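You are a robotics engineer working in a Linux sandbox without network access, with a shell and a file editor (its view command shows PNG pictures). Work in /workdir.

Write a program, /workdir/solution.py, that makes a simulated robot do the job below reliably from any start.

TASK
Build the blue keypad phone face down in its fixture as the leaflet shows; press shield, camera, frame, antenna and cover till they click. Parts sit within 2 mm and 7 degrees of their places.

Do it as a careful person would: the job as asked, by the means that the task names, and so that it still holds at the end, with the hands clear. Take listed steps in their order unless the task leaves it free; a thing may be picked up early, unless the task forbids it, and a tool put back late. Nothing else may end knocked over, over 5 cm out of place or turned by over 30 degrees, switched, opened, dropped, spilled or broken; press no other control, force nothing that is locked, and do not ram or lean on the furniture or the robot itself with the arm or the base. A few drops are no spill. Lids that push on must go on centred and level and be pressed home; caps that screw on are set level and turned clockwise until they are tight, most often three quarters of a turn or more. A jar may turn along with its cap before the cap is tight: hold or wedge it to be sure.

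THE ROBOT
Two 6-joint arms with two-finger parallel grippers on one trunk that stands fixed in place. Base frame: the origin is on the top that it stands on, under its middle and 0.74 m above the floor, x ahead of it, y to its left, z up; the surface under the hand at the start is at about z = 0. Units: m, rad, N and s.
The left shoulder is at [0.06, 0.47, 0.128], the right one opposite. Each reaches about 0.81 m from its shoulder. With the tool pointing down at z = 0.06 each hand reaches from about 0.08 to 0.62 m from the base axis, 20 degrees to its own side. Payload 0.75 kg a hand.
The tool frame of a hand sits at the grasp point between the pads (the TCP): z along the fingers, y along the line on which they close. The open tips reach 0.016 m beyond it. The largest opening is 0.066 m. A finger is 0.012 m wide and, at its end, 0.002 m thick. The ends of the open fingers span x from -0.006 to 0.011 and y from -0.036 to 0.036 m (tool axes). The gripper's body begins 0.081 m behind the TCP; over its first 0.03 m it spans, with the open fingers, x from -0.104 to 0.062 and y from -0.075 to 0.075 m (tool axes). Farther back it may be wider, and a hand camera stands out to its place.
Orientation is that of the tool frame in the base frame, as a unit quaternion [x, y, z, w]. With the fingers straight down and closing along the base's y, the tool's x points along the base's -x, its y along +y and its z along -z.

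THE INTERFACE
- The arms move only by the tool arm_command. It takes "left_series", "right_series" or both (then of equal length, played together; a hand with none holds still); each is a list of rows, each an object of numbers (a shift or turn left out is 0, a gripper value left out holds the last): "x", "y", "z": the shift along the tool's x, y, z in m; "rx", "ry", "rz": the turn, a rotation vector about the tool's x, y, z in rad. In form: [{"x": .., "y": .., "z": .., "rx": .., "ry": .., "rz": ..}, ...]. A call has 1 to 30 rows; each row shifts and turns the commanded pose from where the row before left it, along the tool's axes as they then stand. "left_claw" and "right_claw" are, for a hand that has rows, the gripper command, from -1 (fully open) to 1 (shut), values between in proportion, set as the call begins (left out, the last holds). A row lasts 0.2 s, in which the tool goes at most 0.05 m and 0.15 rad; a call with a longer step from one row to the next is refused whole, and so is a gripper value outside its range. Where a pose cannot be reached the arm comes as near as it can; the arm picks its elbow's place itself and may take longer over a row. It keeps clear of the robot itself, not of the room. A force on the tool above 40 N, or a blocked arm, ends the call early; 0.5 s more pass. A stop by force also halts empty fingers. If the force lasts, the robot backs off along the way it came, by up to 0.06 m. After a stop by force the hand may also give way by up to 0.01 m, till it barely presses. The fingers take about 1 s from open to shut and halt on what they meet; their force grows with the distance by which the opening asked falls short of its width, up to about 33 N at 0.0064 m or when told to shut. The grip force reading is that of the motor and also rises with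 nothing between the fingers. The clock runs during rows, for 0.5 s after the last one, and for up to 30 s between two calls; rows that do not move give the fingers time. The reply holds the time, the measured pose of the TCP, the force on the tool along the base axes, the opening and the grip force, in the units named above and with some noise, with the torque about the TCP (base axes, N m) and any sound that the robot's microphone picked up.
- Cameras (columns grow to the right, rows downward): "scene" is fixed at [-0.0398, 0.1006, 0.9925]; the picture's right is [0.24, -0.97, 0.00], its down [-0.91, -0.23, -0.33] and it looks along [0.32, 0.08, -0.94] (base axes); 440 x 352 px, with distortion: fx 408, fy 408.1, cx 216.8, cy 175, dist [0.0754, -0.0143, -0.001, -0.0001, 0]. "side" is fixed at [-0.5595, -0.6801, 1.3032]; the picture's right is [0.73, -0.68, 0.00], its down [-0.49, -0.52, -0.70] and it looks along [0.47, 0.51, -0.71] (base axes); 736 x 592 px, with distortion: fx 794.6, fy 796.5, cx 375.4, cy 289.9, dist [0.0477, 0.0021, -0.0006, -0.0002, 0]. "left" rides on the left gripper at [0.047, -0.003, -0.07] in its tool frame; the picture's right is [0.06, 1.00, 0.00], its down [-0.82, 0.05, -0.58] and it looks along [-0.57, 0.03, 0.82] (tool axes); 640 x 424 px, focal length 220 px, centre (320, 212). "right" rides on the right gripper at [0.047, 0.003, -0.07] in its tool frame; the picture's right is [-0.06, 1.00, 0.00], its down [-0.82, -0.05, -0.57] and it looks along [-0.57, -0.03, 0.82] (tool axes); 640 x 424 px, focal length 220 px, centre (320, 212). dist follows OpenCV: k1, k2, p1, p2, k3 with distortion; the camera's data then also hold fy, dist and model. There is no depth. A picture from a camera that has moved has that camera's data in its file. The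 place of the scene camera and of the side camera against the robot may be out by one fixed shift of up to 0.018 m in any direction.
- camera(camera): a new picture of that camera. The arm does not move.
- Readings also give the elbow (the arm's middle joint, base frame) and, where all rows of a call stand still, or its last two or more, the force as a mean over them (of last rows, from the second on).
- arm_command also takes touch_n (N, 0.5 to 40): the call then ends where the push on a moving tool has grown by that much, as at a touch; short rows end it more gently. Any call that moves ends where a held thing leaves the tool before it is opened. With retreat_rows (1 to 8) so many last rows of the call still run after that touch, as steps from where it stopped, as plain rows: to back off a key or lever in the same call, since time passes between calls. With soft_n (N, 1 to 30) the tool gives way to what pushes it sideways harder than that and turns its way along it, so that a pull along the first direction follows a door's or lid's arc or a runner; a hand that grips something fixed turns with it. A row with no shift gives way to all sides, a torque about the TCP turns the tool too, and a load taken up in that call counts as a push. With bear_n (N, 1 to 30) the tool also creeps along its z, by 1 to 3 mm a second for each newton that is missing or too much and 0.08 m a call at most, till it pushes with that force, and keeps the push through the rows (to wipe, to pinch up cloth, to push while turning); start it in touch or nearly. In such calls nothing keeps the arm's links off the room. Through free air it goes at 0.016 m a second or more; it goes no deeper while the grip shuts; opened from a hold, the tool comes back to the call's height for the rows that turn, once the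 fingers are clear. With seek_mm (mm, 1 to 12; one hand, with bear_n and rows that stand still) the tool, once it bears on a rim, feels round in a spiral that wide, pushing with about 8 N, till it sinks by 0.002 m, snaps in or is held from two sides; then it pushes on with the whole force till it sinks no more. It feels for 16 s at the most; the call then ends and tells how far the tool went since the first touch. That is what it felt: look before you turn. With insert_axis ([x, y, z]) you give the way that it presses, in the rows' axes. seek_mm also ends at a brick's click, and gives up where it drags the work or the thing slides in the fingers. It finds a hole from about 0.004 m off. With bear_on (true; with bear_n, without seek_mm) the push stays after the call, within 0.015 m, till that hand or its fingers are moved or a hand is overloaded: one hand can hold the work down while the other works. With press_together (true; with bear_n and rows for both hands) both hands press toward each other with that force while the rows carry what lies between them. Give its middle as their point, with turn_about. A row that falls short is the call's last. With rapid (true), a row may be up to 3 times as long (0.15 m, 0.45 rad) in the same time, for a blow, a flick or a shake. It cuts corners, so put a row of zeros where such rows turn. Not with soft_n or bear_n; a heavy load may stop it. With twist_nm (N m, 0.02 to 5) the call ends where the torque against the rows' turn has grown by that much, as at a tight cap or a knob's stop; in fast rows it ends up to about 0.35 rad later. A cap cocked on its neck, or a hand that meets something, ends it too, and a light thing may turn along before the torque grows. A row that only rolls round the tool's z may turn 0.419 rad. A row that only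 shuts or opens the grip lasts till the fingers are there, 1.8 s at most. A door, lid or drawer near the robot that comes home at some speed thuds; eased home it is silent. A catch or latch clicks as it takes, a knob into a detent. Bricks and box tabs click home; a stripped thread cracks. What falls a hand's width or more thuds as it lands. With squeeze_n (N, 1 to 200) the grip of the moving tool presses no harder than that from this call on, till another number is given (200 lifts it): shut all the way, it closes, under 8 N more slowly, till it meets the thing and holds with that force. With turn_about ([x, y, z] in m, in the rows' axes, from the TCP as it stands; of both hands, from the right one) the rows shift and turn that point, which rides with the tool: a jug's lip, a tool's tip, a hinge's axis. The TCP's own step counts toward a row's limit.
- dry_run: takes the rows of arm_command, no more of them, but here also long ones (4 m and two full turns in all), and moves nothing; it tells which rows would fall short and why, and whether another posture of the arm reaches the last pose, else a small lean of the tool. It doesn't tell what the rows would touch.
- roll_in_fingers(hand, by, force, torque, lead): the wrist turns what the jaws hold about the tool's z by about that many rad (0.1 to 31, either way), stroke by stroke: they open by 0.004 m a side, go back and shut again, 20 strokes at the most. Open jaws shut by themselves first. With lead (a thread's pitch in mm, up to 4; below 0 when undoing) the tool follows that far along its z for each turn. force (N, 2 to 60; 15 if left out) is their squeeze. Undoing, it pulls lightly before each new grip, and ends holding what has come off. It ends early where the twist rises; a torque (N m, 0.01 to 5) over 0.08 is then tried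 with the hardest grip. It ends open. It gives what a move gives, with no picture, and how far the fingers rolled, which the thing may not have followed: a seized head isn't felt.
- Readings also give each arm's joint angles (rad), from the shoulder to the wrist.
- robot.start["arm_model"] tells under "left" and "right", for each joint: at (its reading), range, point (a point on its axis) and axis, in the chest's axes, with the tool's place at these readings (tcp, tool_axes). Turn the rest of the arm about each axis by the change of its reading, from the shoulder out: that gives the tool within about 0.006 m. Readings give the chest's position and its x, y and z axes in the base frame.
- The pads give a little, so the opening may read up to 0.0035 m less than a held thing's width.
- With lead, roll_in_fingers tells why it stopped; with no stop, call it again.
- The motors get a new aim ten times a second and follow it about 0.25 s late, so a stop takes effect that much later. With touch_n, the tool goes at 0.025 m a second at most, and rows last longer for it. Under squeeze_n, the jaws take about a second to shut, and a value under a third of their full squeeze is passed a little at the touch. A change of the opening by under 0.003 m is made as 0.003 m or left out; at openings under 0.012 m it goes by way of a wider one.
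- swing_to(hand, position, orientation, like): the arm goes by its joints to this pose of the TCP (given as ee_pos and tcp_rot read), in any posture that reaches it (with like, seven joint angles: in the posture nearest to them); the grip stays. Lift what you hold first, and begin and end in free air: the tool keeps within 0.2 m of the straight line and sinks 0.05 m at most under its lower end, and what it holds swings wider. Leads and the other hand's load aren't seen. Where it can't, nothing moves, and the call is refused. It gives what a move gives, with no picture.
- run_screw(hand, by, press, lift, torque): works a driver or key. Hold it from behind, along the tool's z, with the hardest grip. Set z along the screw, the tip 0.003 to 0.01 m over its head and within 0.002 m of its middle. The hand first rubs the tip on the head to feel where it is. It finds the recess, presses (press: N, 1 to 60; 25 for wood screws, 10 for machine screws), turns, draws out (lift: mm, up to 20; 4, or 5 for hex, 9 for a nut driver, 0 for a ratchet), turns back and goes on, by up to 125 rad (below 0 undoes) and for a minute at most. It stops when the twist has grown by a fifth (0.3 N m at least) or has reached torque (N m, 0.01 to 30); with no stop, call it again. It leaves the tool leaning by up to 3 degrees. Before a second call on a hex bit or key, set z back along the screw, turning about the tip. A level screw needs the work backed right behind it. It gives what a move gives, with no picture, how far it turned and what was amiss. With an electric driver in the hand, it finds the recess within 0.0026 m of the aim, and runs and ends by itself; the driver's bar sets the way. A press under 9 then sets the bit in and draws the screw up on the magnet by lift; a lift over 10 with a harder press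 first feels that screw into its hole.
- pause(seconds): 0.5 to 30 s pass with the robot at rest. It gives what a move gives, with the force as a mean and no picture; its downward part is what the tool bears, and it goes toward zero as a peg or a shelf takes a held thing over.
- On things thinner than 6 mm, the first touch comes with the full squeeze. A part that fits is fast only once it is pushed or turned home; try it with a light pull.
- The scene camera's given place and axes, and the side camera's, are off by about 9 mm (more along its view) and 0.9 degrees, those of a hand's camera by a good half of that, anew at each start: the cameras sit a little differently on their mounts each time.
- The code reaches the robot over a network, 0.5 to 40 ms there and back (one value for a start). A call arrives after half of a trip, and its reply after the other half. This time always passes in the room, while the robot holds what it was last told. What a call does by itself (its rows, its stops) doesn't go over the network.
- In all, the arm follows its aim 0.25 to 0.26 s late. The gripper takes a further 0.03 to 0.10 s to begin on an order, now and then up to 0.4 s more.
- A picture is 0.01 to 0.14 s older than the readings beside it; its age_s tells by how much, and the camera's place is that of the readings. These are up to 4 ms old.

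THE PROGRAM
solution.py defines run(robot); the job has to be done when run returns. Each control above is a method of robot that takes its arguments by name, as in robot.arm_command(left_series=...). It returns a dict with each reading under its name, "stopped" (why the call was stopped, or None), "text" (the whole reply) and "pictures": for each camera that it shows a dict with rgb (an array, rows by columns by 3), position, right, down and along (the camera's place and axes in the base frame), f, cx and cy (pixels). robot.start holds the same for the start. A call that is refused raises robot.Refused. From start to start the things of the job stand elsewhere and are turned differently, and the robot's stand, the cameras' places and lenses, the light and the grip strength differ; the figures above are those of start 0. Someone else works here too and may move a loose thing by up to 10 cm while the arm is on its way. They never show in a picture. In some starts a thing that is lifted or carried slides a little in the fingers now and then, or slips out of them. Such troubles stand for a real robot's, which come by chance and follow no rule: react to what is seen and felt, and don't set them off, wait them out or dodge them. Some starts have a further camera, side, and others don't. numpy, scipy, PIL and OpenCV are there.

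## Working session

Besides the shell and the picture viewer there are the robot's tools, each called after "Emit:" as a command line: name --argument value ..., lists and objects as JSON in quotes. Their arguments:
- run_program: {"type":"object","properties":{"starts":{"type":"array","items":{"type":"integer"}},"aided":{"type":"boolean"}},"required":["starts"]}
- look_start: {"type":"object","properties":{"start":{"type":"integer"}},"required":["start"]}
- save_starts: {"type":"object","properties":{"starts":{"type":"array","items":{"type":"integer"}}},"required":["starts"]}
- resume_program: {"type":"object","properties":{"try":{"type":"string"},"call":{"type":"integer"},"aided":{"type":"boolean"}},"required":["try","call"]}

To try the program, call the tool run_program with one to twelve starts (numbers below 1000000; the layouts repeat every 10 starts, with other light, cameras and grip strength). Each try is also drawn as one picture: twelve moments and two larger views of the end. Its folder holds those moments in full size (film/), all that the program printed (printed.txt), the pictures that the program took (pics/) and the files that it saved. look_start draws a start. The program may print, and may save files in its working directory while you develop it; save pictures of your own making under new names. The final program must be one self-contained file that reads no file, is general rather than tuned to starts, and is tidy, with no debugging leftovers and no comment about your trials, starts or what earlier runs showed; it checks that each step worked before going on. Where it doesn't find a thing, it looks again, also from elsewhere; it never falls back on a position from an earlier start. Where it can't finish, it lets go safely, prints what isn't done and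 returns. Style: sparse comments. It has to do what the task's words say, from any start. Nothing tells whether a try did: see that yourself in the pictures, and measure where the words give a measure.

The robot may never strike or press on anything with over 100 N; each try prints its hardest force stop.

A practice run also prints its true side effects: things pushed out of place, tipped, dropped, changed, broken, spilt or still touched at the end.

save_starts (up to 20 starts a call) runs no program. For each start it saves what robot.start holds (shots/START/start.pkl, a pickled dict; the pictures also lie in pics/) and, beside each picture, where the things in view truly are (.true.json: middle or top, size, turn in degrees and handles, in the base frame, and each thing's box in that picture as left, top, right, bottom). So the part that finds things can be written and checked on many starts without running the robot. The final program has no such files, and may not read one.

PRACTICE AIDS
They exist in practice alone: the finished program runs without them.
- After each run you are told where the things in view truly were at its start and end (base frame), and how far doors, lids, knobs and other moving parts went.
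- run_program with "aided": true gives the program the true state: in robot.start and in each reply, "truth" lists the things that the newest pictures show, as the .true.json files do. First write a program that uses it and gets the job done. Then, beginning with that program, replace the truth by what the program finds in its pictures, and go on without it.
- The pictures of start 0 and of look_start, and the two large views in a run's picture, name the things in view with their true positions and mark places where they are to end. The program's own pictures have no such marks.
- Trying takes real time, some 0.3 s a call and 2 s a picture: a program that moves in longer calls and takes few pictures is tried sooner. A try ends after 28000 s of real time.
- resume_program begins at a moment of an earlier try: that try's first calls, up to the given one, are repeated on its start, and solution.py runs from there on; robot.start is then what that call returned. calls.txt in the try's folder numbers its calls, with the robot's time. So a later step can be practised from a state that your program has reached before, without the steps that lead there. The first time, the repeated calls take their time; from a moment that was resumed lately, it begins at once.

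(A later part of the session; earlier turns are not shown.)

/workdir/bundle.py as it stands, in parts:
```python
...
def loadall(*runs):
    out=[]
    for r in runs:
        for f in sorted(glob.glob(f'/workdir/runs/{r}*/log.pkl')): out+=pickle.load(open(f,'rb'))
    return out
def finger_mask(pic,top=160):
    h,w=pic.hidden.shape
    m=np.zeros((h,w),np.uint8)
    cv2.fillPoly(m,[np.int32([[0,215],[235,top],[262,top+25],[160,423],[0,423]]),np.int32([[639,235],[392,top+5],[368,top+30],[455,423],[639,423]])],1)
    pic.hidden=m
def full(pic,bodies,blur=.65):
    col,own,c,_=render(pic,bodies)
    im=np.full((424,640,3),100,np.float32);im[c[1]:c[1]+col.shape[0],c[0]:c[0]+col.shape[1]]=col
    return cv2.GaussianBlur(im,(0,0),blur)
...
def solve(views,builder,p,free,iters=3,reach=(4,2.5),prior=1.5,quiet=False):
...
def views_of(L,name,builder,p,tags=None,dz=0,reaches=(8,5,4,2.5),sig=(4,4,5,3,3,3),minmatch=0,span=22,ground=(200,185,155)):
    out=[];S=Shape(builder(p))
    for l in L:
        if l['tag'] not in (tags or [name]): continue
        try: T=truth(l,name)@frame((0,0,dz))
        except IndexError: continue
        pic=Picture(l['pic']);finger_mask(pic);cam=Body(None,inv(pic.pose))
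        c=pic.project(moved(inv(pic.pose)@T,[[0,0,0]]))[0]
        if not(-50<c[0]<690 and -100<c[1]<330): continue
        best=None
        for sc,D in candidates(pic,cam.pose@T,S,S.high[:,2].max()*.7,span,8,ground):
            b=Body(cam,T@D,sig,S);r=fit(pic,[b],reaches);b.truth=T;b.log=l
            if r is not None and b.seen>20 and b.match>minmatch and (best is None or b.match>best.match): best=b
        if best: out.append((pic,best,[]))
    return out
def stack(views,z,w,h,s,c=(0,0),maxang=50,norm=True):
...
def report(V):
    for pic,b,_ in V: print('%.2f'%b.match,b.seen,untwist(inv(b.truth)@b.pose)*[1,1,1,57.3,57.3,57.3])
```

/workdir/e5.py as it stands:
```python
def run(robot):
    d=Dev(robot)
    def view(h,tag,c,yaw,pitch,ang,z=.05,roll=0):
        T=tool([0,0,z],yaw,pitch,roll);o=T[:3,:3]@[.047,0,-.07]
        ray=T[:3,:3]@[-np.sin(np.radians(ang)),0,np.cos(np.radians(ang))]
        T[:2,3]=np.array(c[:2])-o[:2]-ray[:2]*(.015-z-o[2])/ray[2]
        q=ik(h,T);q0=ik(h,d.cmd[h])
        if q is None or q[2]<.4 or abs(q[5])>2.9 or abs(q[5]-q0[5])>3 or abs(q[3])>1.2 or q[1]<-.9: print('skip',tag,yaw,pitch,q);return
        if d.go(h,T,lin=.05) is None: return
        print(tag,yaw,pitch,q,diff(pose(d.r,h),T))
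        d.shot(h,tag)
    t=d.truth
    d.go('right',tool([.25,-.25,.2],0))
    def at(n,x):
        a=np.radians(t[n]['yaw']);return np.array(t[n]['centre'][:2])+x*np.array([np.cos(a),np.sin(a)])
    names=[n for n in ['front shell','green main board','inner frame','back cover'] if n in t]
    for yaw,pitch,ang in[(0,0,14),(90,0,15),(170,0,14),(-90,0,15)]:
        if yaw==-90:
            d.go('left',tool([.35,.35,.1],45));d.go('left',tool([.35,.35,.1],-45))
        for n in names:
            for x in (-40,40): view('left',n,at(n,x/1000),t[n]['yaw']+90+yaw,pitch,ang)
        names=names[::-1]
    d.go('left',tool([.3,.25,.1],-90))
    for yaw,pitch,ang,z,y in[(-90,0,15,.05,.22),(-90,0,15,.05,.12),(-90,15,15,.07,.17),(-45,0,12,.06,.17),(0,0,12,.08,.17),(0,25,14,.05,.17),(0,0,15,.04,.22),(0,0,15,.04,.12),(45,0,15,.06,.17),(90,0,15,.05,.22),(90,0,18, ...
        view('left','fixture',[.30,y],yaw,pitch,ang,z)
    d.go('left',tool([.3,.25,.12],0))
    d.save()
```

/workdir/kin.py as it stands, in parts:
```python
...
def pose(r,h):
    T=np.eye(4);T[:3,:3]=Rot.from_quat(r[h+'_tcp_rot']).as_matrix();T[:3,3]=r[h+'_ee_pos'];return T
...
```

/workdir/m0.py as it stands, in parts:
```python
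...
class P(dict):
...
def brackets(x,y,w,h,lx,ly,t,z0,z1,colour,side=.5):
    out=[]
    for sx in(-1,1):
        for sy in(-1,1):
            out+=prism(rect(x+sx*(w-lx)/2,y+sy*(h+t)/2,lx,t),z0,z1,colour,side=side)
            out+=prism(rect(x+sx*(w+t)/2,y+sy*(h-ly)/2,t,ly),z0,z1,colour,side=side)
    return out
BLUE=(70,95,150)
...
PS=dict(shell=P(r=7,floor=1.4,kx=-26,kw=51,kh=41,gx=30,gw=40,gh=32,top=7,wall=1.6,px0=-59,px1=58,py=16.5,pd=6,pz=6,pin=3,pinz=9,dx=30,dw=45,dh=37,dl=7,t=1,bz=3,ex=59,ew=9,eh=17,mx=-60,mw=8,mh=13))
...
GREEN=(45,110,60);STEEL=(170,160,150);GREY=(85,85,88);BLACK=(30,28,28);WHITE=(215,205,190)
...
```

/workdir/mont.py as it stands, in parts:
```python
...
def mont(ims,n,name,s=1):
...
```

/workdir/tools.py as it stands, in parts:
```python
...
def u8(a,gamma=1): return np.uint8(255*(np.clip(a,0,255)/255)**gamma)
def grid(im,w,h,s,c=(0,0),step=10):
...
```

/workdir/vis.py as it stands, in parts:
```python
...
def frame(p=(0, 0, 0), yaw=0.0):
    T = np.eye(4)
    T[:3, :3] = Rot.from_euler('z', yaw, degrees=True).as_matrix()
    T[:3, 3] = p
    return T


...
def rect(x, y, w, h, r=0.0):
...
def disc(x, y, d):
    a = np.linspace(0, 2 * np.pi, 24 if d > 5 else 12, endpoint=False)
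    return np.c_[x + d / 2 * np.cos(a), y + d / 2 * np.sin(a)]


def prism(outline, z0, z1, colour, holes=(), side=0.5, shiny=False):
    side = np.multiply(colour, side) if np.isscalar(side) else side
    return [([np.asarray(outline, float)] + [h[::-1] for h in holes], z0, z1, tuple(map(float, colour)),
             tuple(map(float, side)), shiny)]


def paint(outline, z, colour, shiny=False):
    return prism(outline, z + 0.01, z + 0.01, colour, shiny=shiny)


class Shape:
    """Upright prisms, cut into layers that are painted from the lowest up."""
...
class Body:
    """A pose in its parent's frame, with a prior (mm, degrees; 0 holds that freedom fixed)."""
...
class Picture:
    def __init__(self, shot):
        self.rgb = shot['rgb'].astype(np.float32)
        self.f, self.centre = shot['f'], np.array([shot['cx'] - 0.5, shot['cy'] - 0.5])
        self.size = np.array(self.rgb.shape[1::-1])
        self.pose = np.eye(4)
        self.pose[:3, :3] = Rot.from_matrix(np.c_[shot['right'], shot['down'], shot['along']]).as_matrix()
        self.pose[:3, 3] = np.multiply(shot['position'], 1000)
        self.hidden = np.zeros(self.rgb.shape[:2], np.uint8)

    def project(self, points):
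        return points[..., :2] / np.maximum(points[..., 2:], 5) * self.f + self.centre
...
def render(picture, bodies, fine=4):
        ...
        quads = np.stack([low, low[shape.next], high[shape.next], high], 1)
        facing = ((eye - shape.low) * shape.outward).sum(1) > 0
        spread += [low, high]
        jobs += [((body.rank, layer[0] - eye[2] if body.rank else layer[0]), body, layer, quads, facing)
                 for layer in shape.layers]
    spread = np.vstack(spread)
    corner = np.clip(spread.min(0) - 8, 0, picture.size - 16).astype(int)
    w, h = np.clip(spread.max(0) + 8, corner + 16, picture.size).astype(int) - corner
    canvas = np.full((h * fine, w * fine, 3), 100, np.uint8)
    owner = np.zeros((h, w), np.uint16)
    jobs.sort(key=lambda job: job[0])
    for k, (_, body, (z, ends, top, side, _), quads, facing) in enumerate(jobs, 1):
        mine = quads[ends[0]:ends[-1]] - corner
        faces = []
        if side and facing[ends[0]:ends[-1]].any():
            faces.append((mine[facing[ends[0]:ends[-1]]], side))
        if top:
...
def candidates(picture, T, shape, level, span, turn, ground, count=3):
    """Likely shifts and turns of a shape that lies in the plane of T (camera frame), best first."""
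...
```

View /workdir/v/a.png

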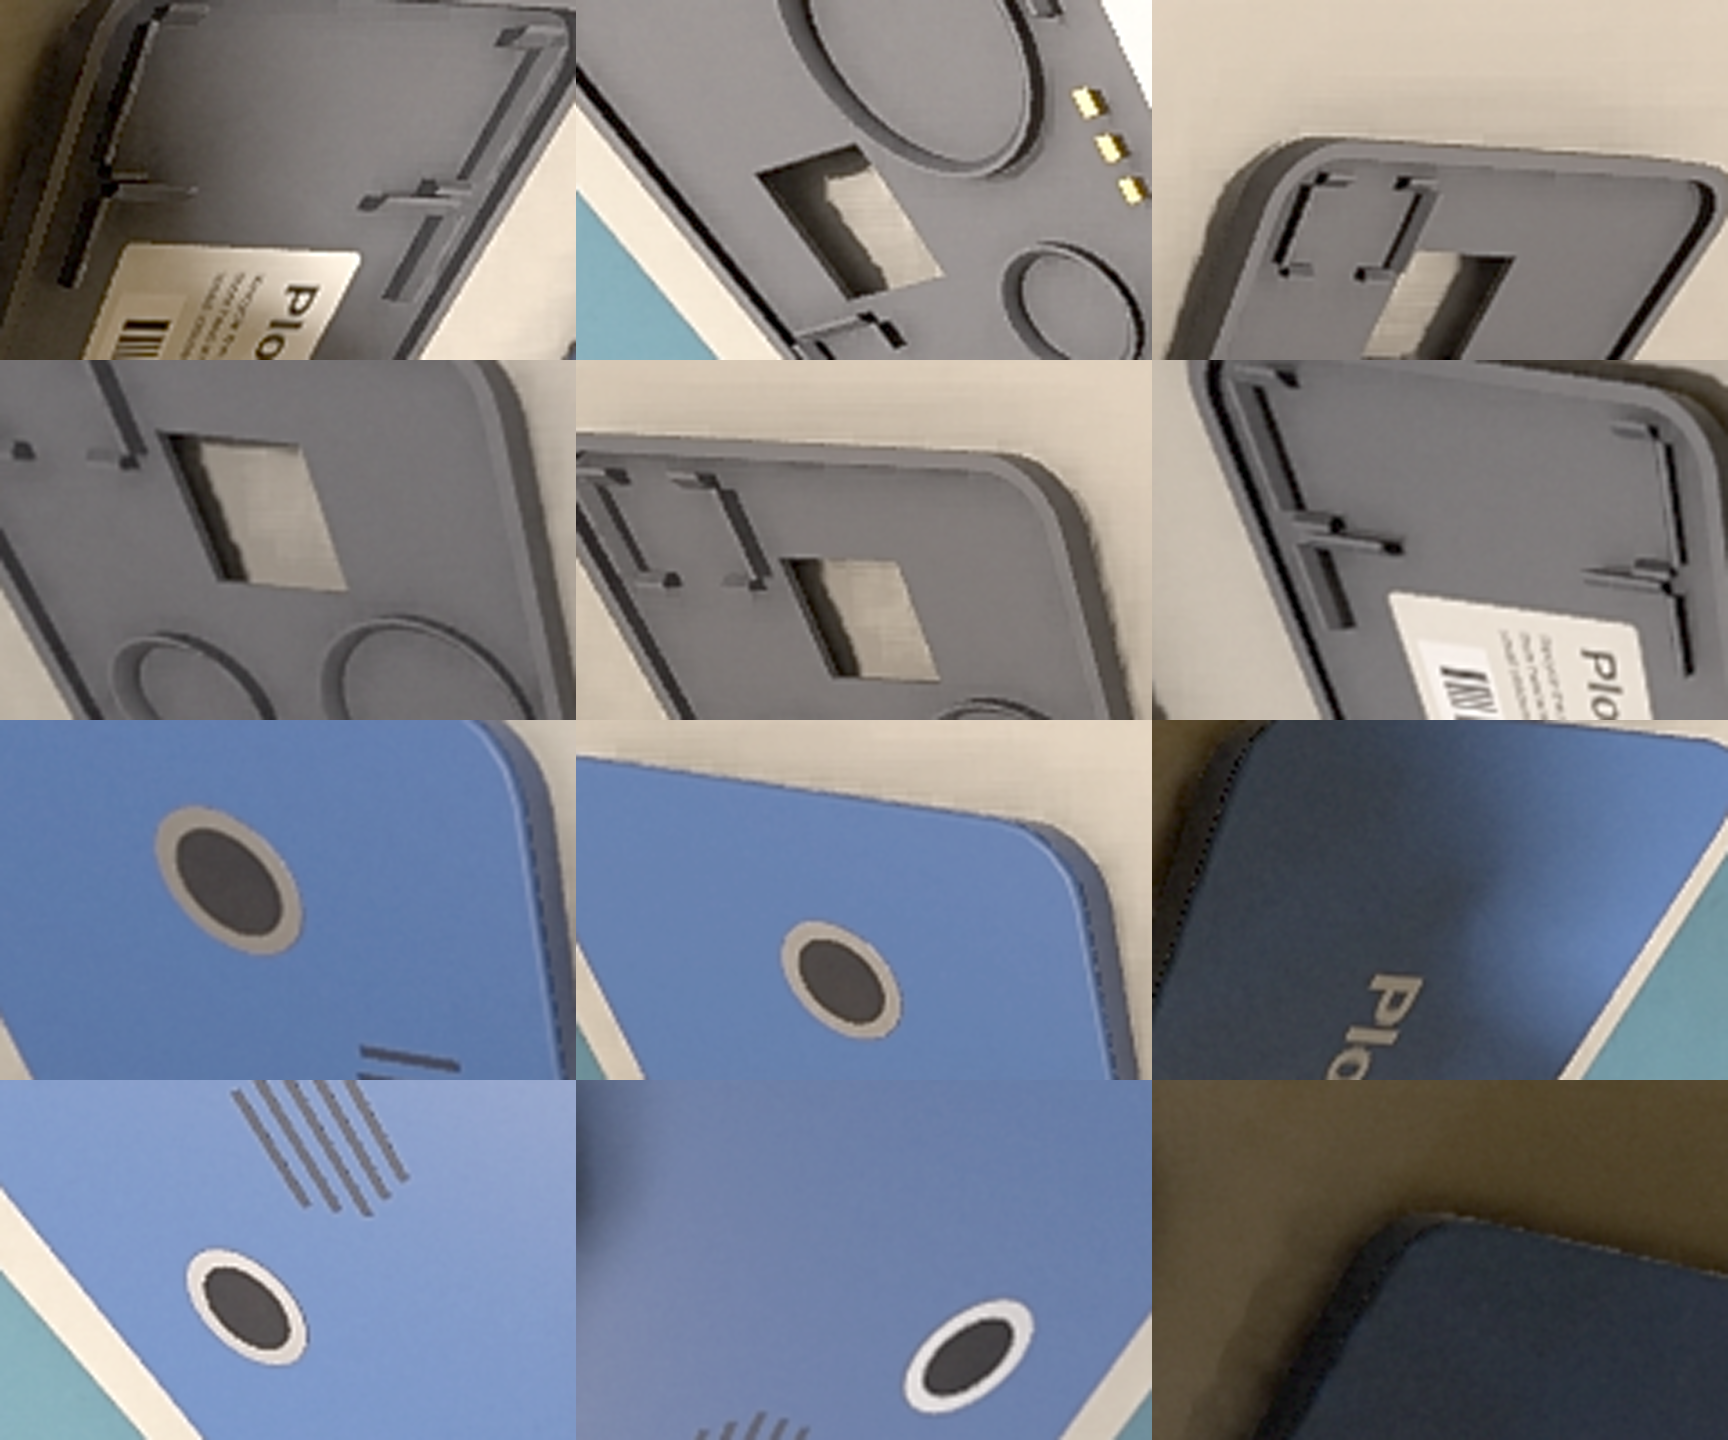

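```bash
cd /workdir; python3 - <<'E'
s=open('vis.py').read()
s=s.replace("canvas = np.full((h * fine, w * fine, 3), 100, np.uint8)","canvas = np.full((h * fine, w * fine, 3), picture.ground, np.uint8)")
s=s.replace("        self.hidden = np.zeros(self.rgb.shape[:2], np.uint8)\n","        self.hidden = np.zeros(self.rgb.shape[:2], np.uint8)\n        self.ground = (200, 185, 155)\n")
open('vis.py','w').write(s)
s=open('bundle.py').read()
s=s.replace("im=np.full((424,640,3),100,np.float32)","im=np.full((424,640,3),pic.ground,np.float32)")
s=s.replace("finger_mask(pic);cam","finger_mask(pic);pic.ground=ground;cam")
open('bundle.py','w').write(s)
E
cat >> m0.py <<'E'
def pcb(p):
    s=prism(rect(0,0,p.w,p.h,p.r),0,p.top,GREEN,[disc(58,-16.5,p.hole),disc(-59.5,16.5,p.hole)])
    for x in(p.s0,p.s1): s+=prism(rect(x,0,p.sw,p.sh),p.top,p.sz,STEEL)
    s+=prism(rect(p.ux,0,p.uw,p.uh),p.top,p.uz,STEEL)
    s+=prism(rect(p.ax,p.ay,p.aw,p.aw),p.top,p.az,(70,62,62))+prism(rect(p.bx,p.by,p.bw,p.bh),p.top,p.az,(70,62,62))
    s+=brackets(p.shx,0,p.shw,p.shh,6,6,p.t,p.top,p.shz,STEEL,.6)
    s+=brackets(p.cx,0,p.cw,p.cw,4,4,p.t,p.top,p.cz,BLACK,.6)
    return s
def ring(x,y,d,t,z0,z1,c,side=.5): return prism(disc(x,y,d+2*t),z0,z1,c,[disc(x,y,d)],side)
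def inner(p):
    o=rect(0,0,134,56,p.r)
    s=prism(o,0,p.deck-1.2,GREY,[rect(0,0,131,53,5.5)])+prism(o,p.deck-1.2,p.deck,GREY,[rect(p.cx,0,p.cw,p.cw)])
    s+=prism(o,p.deck,p.rim,GREY,[rect(0,0,134-2*p.wall,56-2*p.wall,p.r-p.wall)])
    s+=paint(rect(p.lx,0,p.lw,p.lh,1),p.deck,WHITE)
    D=np.multiply(GREY,.6)
    s+=brackets(p.bx,0,p.bw,p.bh,9,9,p.t,p.deck,p.bz,D,1)
    s+=brackets(p.ax,0,p.aw,p.ah,p.aw/2,4,p.t,p.deck,p.az,D,1)
    s+=brackets(p.tx,p.ty,p.tw,p.th,p.tw/2,3,p.t,p.deck,p.tz,D,1)
    s+=ring(p.rx,p.ry,p.rd,p.rt,p.deck,p.rz,D,1)+ring(p.mx,p.my,p.md,p.rt,p.deck,p.rz,D,1)
    for y in(-p.gy,0,p.gy): s+=prism(rect(p.gx,y,1.6,2.4),p.deck,p.gz,(200,170,90))
    return s
def cover(p):
    s=prism(rect(0,0,134,56,p.r),0,p.top-.6,BLUE)+prism(rect(0,0,134-2*p.e,56-2*p.e,p.r-p.e),p.top-.6,p.top,BLUE,side=1)
    s+=paint(disc(p.cx,0,p.cd),p.top,WHITE)+paint(disc(p.cx,0,p.ci),p.top+.01,BLACK)
    for k in range(-2,3): s+=paint(rect(p.gx+k*p.gp,p.gy,p.gw,p.gl-2*abs(k)),p.top,(55,55,60))
    return s
PS.update(pcb=P(w=126,h=44,r=3,top=1.0,hole=3.4,s0=-38,s1=-17,sw=17,sh=20,sz=2.9,ux=-59.8,uw=6.2,uh=8,uz=3.5,ax=12.5,ay=3,aw=10.5,az=2,bx=22,by=-6,bw=6,bh=8,shx=16,shw=26.7,shh=30.7,t=1.1,shz=2.5,cx=49,cw=12.7,cz=3),
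 inner=P(r=7,deck=7,rim=8.5,wall=1.5,cx=49,cw=13.6,lx=-17,lw=52,lh=30,bx=-17,bw=60.7,bh=40.7,t=1.1,bz=9,ax=-56,aw=11.6,ah=42.6,az=9,tx=58,ty=16,tw=8.7,th=12.7,tz=9,rx=29.5,ry=-12.5,rd=20.7,rt=1.2,rz=9,mx=29.5,my=14,md=12.7,gx=14.5,gy=4,gz=9),
 cover=P(r=7,top=10,e=.4,cx=49,cd=12,ci=8.7,gx=29,gp=3,gy=-12.7,gw=1.2,gl=14))
E
cat > t1.py <<'E'
from bundle import *
L=loadall('003','007_start2')+loadall('007_start3')[:16]
ims=[]
for n,k,f,z in(('green main board','pcb',pcb,2),('inner frame','inner',inner,8),('back cover','cover',cover,10)):
    p=PS[k]
    V=views_of(L,n,f,p);print([round(float(b.match),2) for _,b,_ in V])
    m=np.median([v[1].match for v in V]);V=[v for v in V if v[1].match>.75*m]
    solve(V,f,p,[x for x in p if x not in('w','h') and (k,x)!=('cover','top')],7,quiet=True);report(V)
    if k!='pcb': ims.append(grid(u8(stack(V,z,144,64,11),.7),144,64,11))
mont(ims,1,'a')
E
time python3 t1.py
```

```text
[0.68, 0.68, 0.7, 0.63, 0.7, 0.77, 0.75, 0.74, 0.62, 0.66, 0.71, 0.69, 0.57, 0.76, 0.7, 0.75, 0.77]
match 0.760 17 r=3.11(0.08) top=1.05(0.06) hole=3.52(0.08) s0=-38.01(0.04) s1=-17.02(0.04) sw=17.12(0.03) sh=20.11(0.03) sz=3.02(0.07) ux=-59.57(0.07) uw=6.09(0.08) uh=8.12(0.08) uz=3.66(0.11) ax=12.91(0.06) ay=3.1(0.05) aw=10.7(0.07) az=2.31(0.12) bx=21.93(0.06) by=-5.99(0.05) bw=5.72(0.09) bh=7.83(0.10) shx=15.97(0.04) shw=27.96(0.05) shh=32.0(0.05) t=0.71(0.02) shz=3.27(0.08) cx=49.01(0.04) cw=13.02(0.04) cz=3.74(0.10)
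0.77 656 [ 3.62  2.34  1.32 -2.02  0.48  2.13]
0.81 681 [ 2.48  1.56  1.44 -2.13  0.68  2.21]
0.79 703 [ 1.44  0.6   1.63 -2.2   0.92  2.21]
0.68 393 [-2.3  -4.08  0.8  -1.77  1.05  2.23]
0.76 512 [-1.61 -3.18 -0.37 -1.77  0.88  2.19]
0.80 370 [-0.38 -1.59 -1.56 -1.78  0.49  2.19]
0.83 640 [-7.91 -1.39  3.79  2.17 -0.81 -4.89]
0.80 557 [-4.98  3.69  2.86  1.65 -1.33 -4.84]
0.65 379 [-1.37 -7.97  7.59  3.45 -3.29 -3.97]
0.71 500 [ 2.61 -4.19  4.43  2.22 -1.43 -4.83]
0.78 700 [ 7.85 -2.64  5.99  2.83 -0.81 -4.81]
0.74 489 [ 0.64  5.28  4.5   2.35 -0.75 -4.81]
0.61 415 [ 4.95 10.91  3.44  1.62 -1.26 -4.78]
0.82 554 [-2.44  4.13  0.29  1.03  0.76 -2.28]
0.74 504 [-1.14  6.76  0.97  1.07  0.65 -2.3 ]
0.84 383 [-6.22 -2.98  0.13  0.39  0.89 -2.24]
0.79 458 [-4.52  0.08  0.97  0.69  0.95 -2.21]
[0.7, 0.7, 0.67, 0.66, 0.63, 0.68, 0.76, 0.66, 0.45, 0.66, 0.62, 0.58, 0.7, 0.61, 0.82, 0.68]
match 0.726 15 r=6.99(0.05) deck=6.77(0.05) rim=8.55(0.05) wall=1.6(0.02) cx=49.08(0.04) cw=13.81(0.05) lx=-16.98(0.03) lw=52.05(0.04) lh=30.08(0.03) bx=-16.89(0.04) bw=60.67(0.06) bh=40.62(0.05) t=0.89(0.03) bz=9.7(0.10) ax=-56.48(0.06) aw=11.67(0.10) ah=42.61(0.08) az=9.11(0.20) tx=57.86(0.05) ty=16.01(0.04) tw=8.88(0.08) th=12.63(0.07) tz=7.47(0.13) rx=28.98(0.03) ry=-12.54(0.02) rd=20.86(0.04) rt=0.72(0.03) rz=9.39(0.08) mx=28.96(0.04) my=13.92(0.04) md=12.81(0.06) gx=14.11(0.05) gy=4.02(0.06) gz=9.85(0.11)
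0.76 1185 [ 4.78  1.84  1.22 -2.1   0.28  2.2 ]
0.80 1183 [ 3.52  0.5   1.52 -2.03  0.48  2.21]
0.77 1196 [ 2.2  -0.55  1.41 -1.89  0.82  2.21]
0.72 788 [-1.32 -5.22  0.04 -1.9   0.46  2.23]
0.68 1028 [-0.48 -3.71 -0.53 -2.08  0.57  2.22]
0.67 604 [ 0.23 -2.11 -0.95 -1.95  0.52  2.17]
0.82 1185 [-7.35 -1.43  4.16  2.25 -1.12 -4.98]
0.75 858 [-4.6   4.33  2.8   1.95 -1.33 -4.83]
0.70 906 [ 2.92 -3.73  4.31  1.89 -1.43 -4.85]
0.62 808 [ 1.05  5.5   4.6   2.52 -1.16 -4.9 ]
0.64 695 [ 4.17 11.72  3.09  2.17 -1.6  -4.8 ]
0.73 971 [-2.54  4.37  0.37  1.04  0.52 -2.24]
0.69 807 [-1.35  6.92  0.63  1.06  0.68 -2.13]
0.82 664 [-6.11 -3.35 -0.1   0.6   0.99 -2.23]
0.71 835 [-5.02  0.24  0.77  0.18  0.9  -2.15]
[0.81, 0.87, 0.85, 0.81, 0.81, 0.61, 0.9, 0.88, 0.76, 0.8, 0.53, 0.7, 0.74, 0.84, 0.83, 0.63, 0.84]
match 0.795 16 r=6.94(0.08) e=0.57(0.13) cx=49.21(0.04) cd=11.91(0.05) ci=8.6(0.05) gx=29.05(0.04) gp=3.01(0.01) gy=-12.61(0.05) gw=1.09(0.03) gl=13.96(0.08)
0.82 465 [ 5.3   2.38  0.84 -2.32  0.25  1.66]
0.87 447 [ 4.03  0.56  0.39 -2.09  0.34  2.14]
0.85 444 [ 2.95 -0.6   0.52 -2.27  0.55  2.2 ]
0.81 303 [-0.15 -5.8  -1.2  -1.79  0.4   2.23]
0.81 294 [ 0.77 -4.05 -1.44 -1.79  0.38  2.23]
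0.62 272 [-0.16 -2.67 -1.18 -3.85 -0.78  2.16]
0.90 489 [-8.15 -1.41  3.21  2.23 -1.1  -5.04]
0.88 419 [-5.74  4.42  2.11  1.88 -1.43 -5.02]
0.75 165 [-0.29 -8.08  6.12 -0.   -1.38 -4.87]
0.80 371 [ 1.41 -3.4   3.1   2.64 -1.75 -4.83]
0.70 274 [ 1.1   6.62  3.62  2.37 -0.97 -5.15]
0.74 318 [ 3.06 12.22  2.48  2.27 -1.36 -4.78]
0.84 419 [-1.62  4.33 -1.03  0.67  0.66 -2.23]
0.84 379 [-0.76  6.92 -0.28  0.77  0.79 -2.09]
0.64 176 [-9.   -2.52 -1.38  0.37  0.78 -2.14]
0.84 351 [-4.28  0.31 -0.27  0.82  0.7  -2.08]
real	2m4.784s
user	2m9.757s
sys	0m1.040s
```

View /workdir/v/a.png

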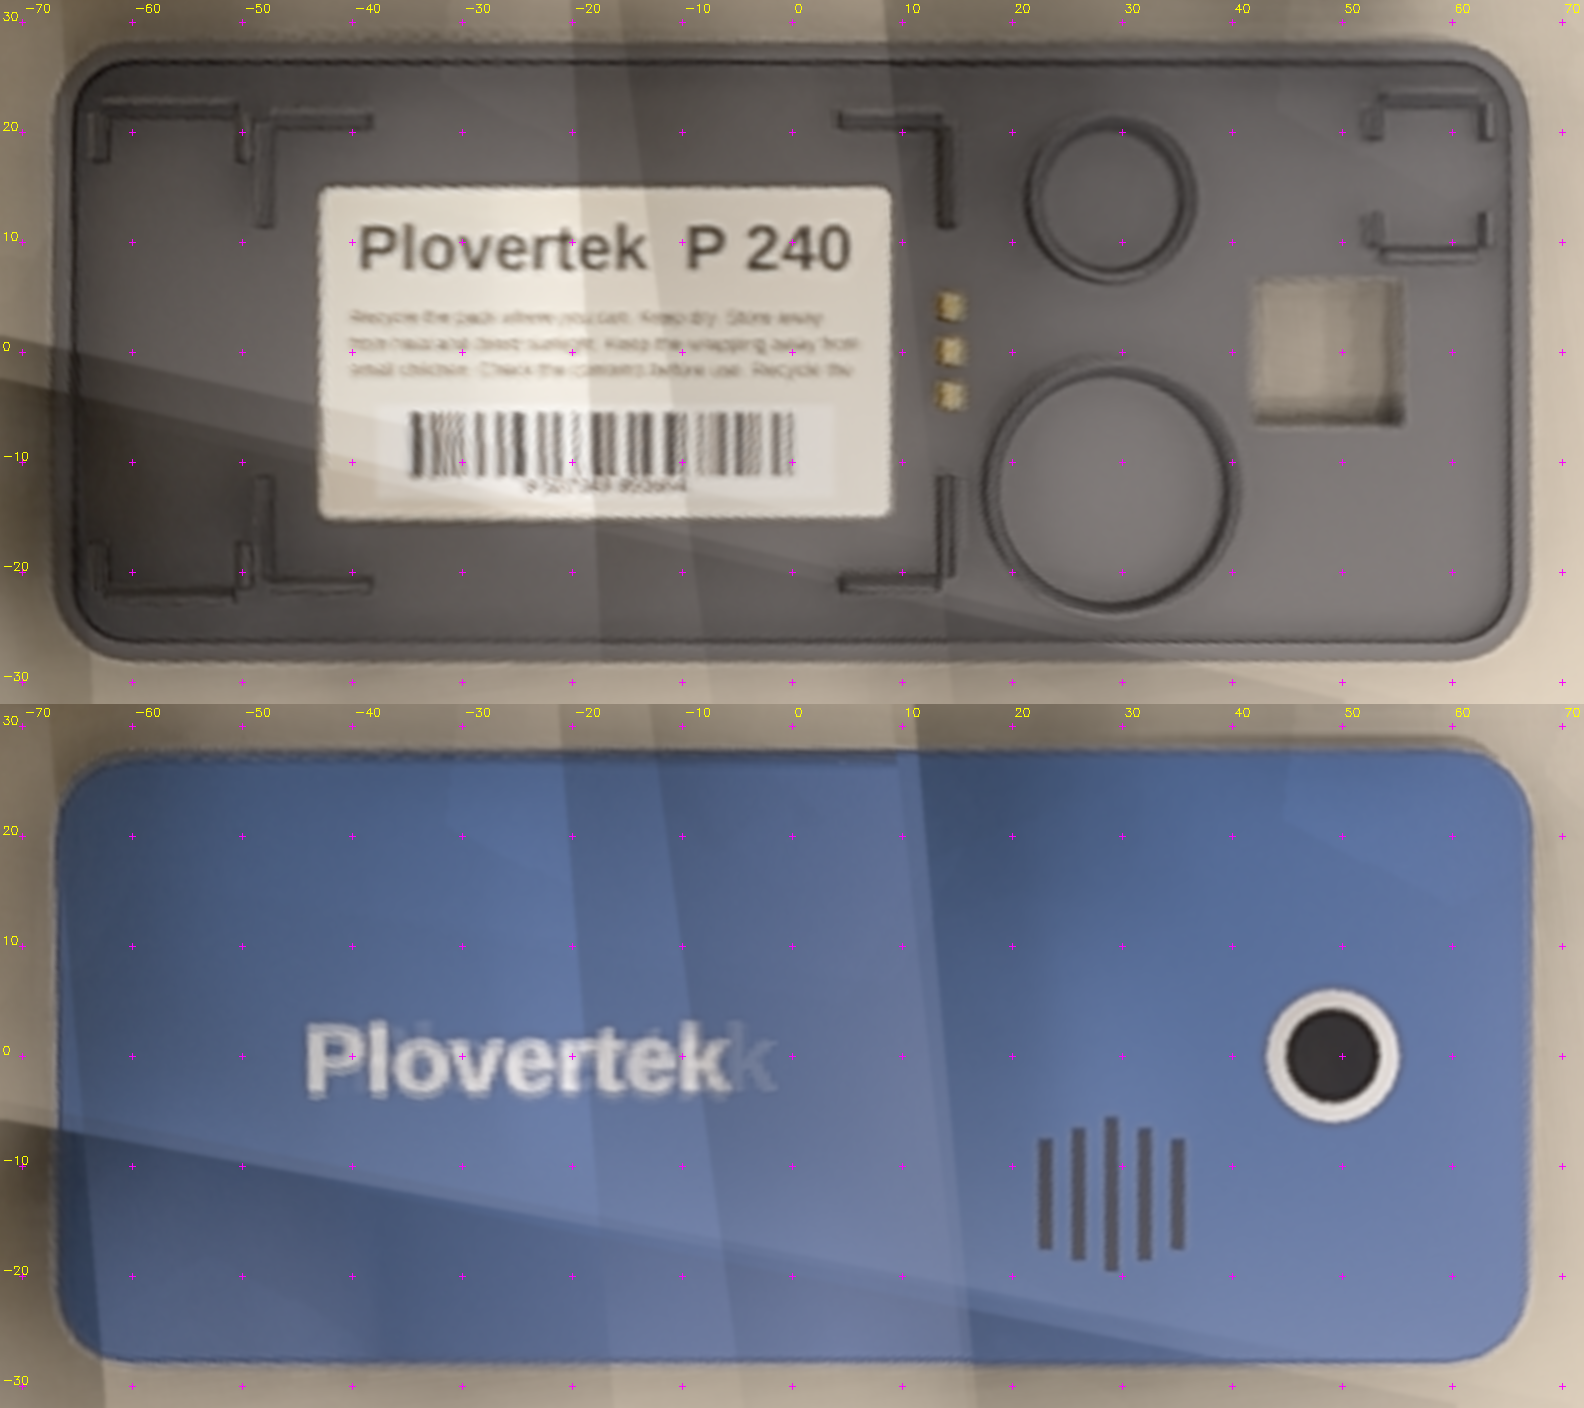

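```bash
cd /workdir; cat >> m0.py <<'E'
PS['pcb'].update(sz=3,ux=-59.6,uw=6,uz=3.7,ax=13,az=2.3,shw=27.6,shh=31.6,t=.8,shz=3.3,cw=13,cz=3.7,hole=3.5)
PS['inner'].update(deck=6.8,rim=8.5,wall=1.6,cw=13.8,t=.9,bz=9.5,ax=-56.5,az=9.1,tz=8.5,rx=29,rd=20.8,rt=.8,rz=9.4,mx=29,md=12.8,gx=14.1,gz=9.8)
PS['cover'].update(top=9.4,e=.5,cx=49.1,gy=-12.5)
ORANGE=(215,110,45);PLATE=(150,140,135);MAT=(85,140,155);CREAM=(200,185,155)
def fixture(p):
    s=prism(rect(0,0,p.w,p.h,p.r),-p.th,0,PLATE)
    s+=brackets(0,0,p.iw,p.ih,p.lx,p.ly,p.t,0,p.z,ORANGE,.6)
    s+=paint([(p.a1,0),(p.a0,p.aw),(p.a0,-p.aw)],0,(190,60,50))
    for x in(-p.sx,p.sx):
        for y in(-p.sy,p.sy): s+=prism(disc(x,y,p.sd),0,.8,(175,165,150))
    return s
PS['fixture']=P(w=172,h=90,r=6,th=5,iw=135,ih=57,lx=22,ly=22,t=4,z=5,a0=72,a1=84,aw=8,sx=78,sy=37,sd=8)
E
cat > t1.py <<'E'
from bundle import *
L=[l for l in loadall('003','007') if l['tag']=='fixture']
p=PS['fixture'];S=Shape(fixture(p));V=[]
for l in L:
    pic=Picture(l['pic']);finger_mask(pic);pic.ground=MAT;cam=Body(None,inv(pic.pose));T=frame((300,170,6),-90)
    best=None
    for sc,D in candidates(pic,cam.pose@T,S,3,40,24,MAT):
        b=Body(cam,T@D,(4,4,5,3,3,3),S);r=fit(pic,[b],(12,8,5,4,2.5));b.truth=T
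        if r is not None and (best is None or b.match>best.match): best=b
    if best: V.append((pic,best,[]))
V=[v for v in V if v[1].match>.2]
solve(V,fixture,p,[x for x in p if x not in('iw',)],4,reach=(8,5,4),quiet=True)
solve(V,fixture,p,[x for x in p if x not in('iw',)],3,quiet=True)
report(V)
m=np.median([v[1].match for v in V]);V=[v for v in V if v[1].match>.85*m]
mont([grid(u8(stack(V,z,200,110,8),.7),200,110,8) for z in (0,p.z)],1,'a')
E
time python3 t1.py
```

```text
match 0.332 27 w=173.49(0.11) h=89.99(0.07) r=5.26(0.19) th=5.04(0.84) ih=57.29(0.05) lx=21.9(0.05) ly=22.25(0.06) t=4.18(0.02) z=5.98(0.04) a0=72.59(0.18) a1=85.22(0.28) aw=8.67(0.28) sx=78.75(0.09) sy=37.0(0.08) sd=7.91(0.11)
match 0.346 27 w=174.38(0.10) h=90.16(0.07) r=5.57(0.19) th=6.16(0.57) ih=57.54(0.05) lx=21.95(0.05) ly=22.35(0.05) t=4.18(0.02) z=6.35(0.04) a0=72.82(0.15) a1=85.55(0.20) aw=9.56(0.22) sx=78.95(0.09) sy=37.16(0.07) sd=7.84(0.10)
0.36 616 [-7.61  9.37  1.99 -1.84  0.84  2.17]
0.37 511 [-6.15  8.65  1.95 -2.35  0.93  1.81]
0.41 323 [-1.63  6.82  3.95 -0.93  1.47  2.69]
0.31 475 [-2.52  6.4   5.08 -3.49  0.19  1.94]
0.33 738 [-3.33 13.24  4.32 -1.66 -1.09  1.68]
0.37 637 [ 6.07 10.32  9.7   0.21 -2.5  -4.93]
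0.33 353 [ 7.38 20.02  4.69 -4.14 -8.76 -8.41]
0.49 482 [ 5.67 16.33 10.61  1.9  -1.9  -4.34]
0.41 638 [ 3.41 11.69  7.93 -0.28 -2.26 -4.84]
0.28 655 [-1.25  5.88 10.37 -0.99 -7.94 -5.49]
0.31 996 [-5.   -2.39  5.14 -3.72 -6.47 -7.45]
0.20 683 [ 9.81  7.66  0.91  2.4   0.5  -2.66]
0.26 807 [ 1.04 10.2   4.19 -0.36 -4.94 -4.99]
0.43 575 [ 2.59  1.56  9.24 -1.81 -2.91 -4.84]
0.29 442 [ 9.15 -6.91  9.34  3.82 -0.55 -5.59]
0.37 689 [ 9.3   0.93  7.81  3.69 -2.93 -4.77]
0.36 647 [ 5.22  9.01  3.83  0.36 -0.44 -2.33]
0.34 342 [ 7.5  12.37  1.66  0.38 -1.48 -1.98]
0.46 477 [ 6.33 10.14  4.53  0.68 -0.11 -2.15]
0.40 661 [ 5.33 13.02  4.36 -0.49  1.36 -1.17]
0.27 555 [ 0.32 13.59  3.83  1.08 -1.65 -2.76]
0.32 1117 [-1.18 11.97  2.03 -1.29 -5.69 -4.56]
0.35 721 [-0.26 10.76  3.39  1.49  0.63 -1.58]
0.27 784 [ 1.09 14.71  0.73  0.34 -3.46 -3.1 ]
0.37 642 [-4.56 10.62  6.42 -2.8  -4.11 -5.17]
0.35 385 [-0.04  6.71  2.22 -1.8   1.39 -1.94]
0.33 719 [ 0.74  9.41  3.54 -0.5   0.21 -1.93]
real	1m19.009s
user	1m22.231s
sys	0m1.739s
```

View /workdir/v/a.png

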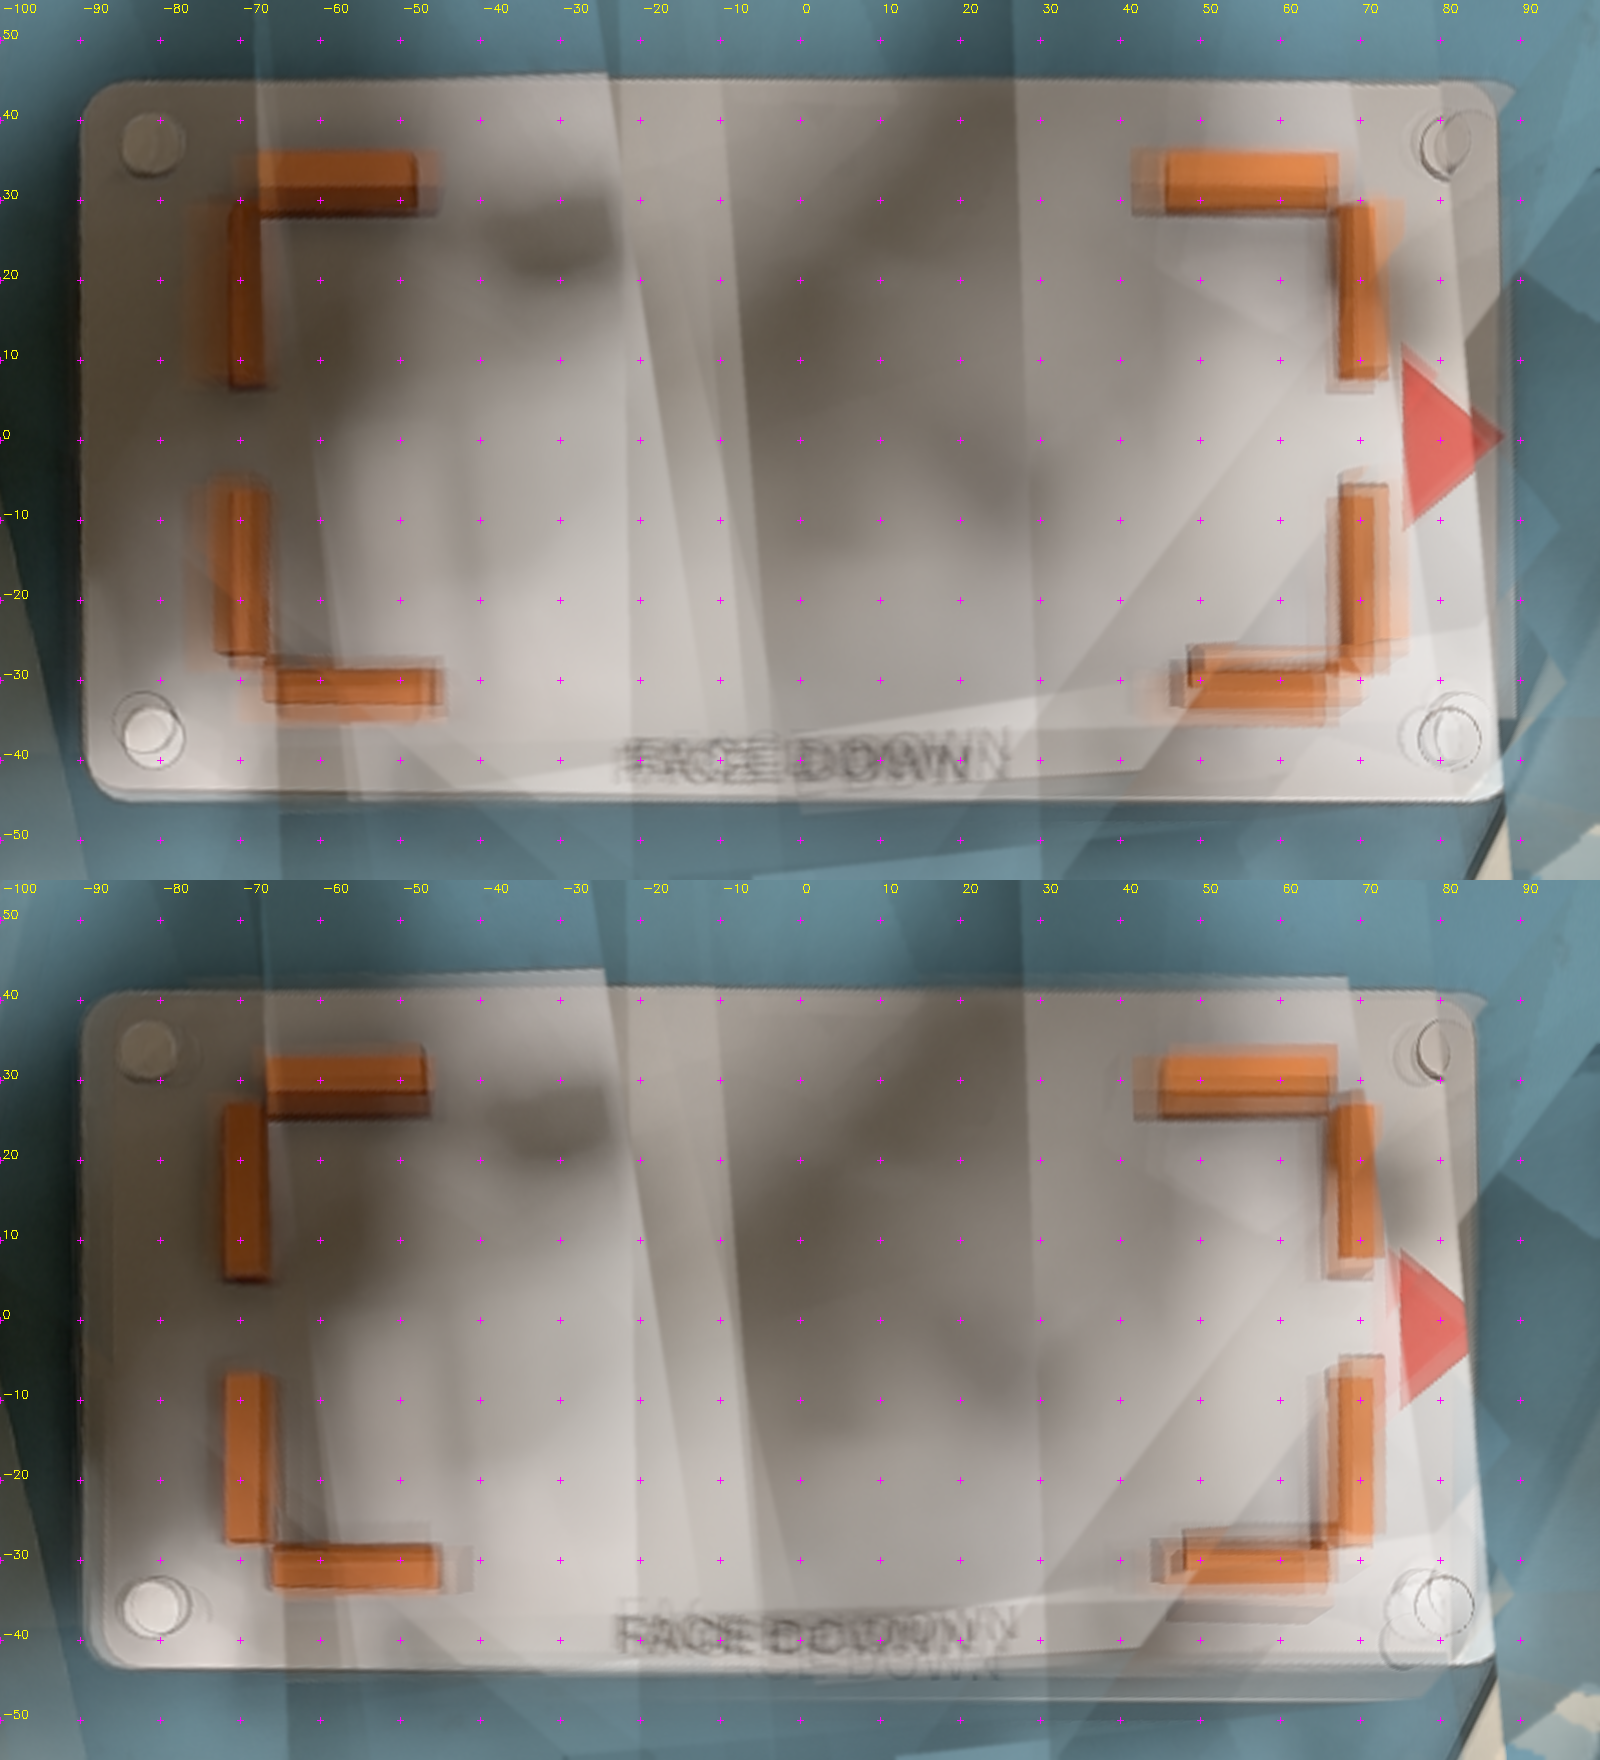

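```bash
cd /workdir; cat > t1.py <<'E'
from bundle import *
L=[l for l in loadall('007_start2') if l['tag']=='fixture']
mont([u8(L[i]['pic']['rgb'],.7)[:200,100:540] for i in (0,2,5,6,7,9)],2,'a',2.1)
E
time python3 t1.py
```

```text
real	0m0.428s
user	0m0.555s
sys	0m0.060s
```

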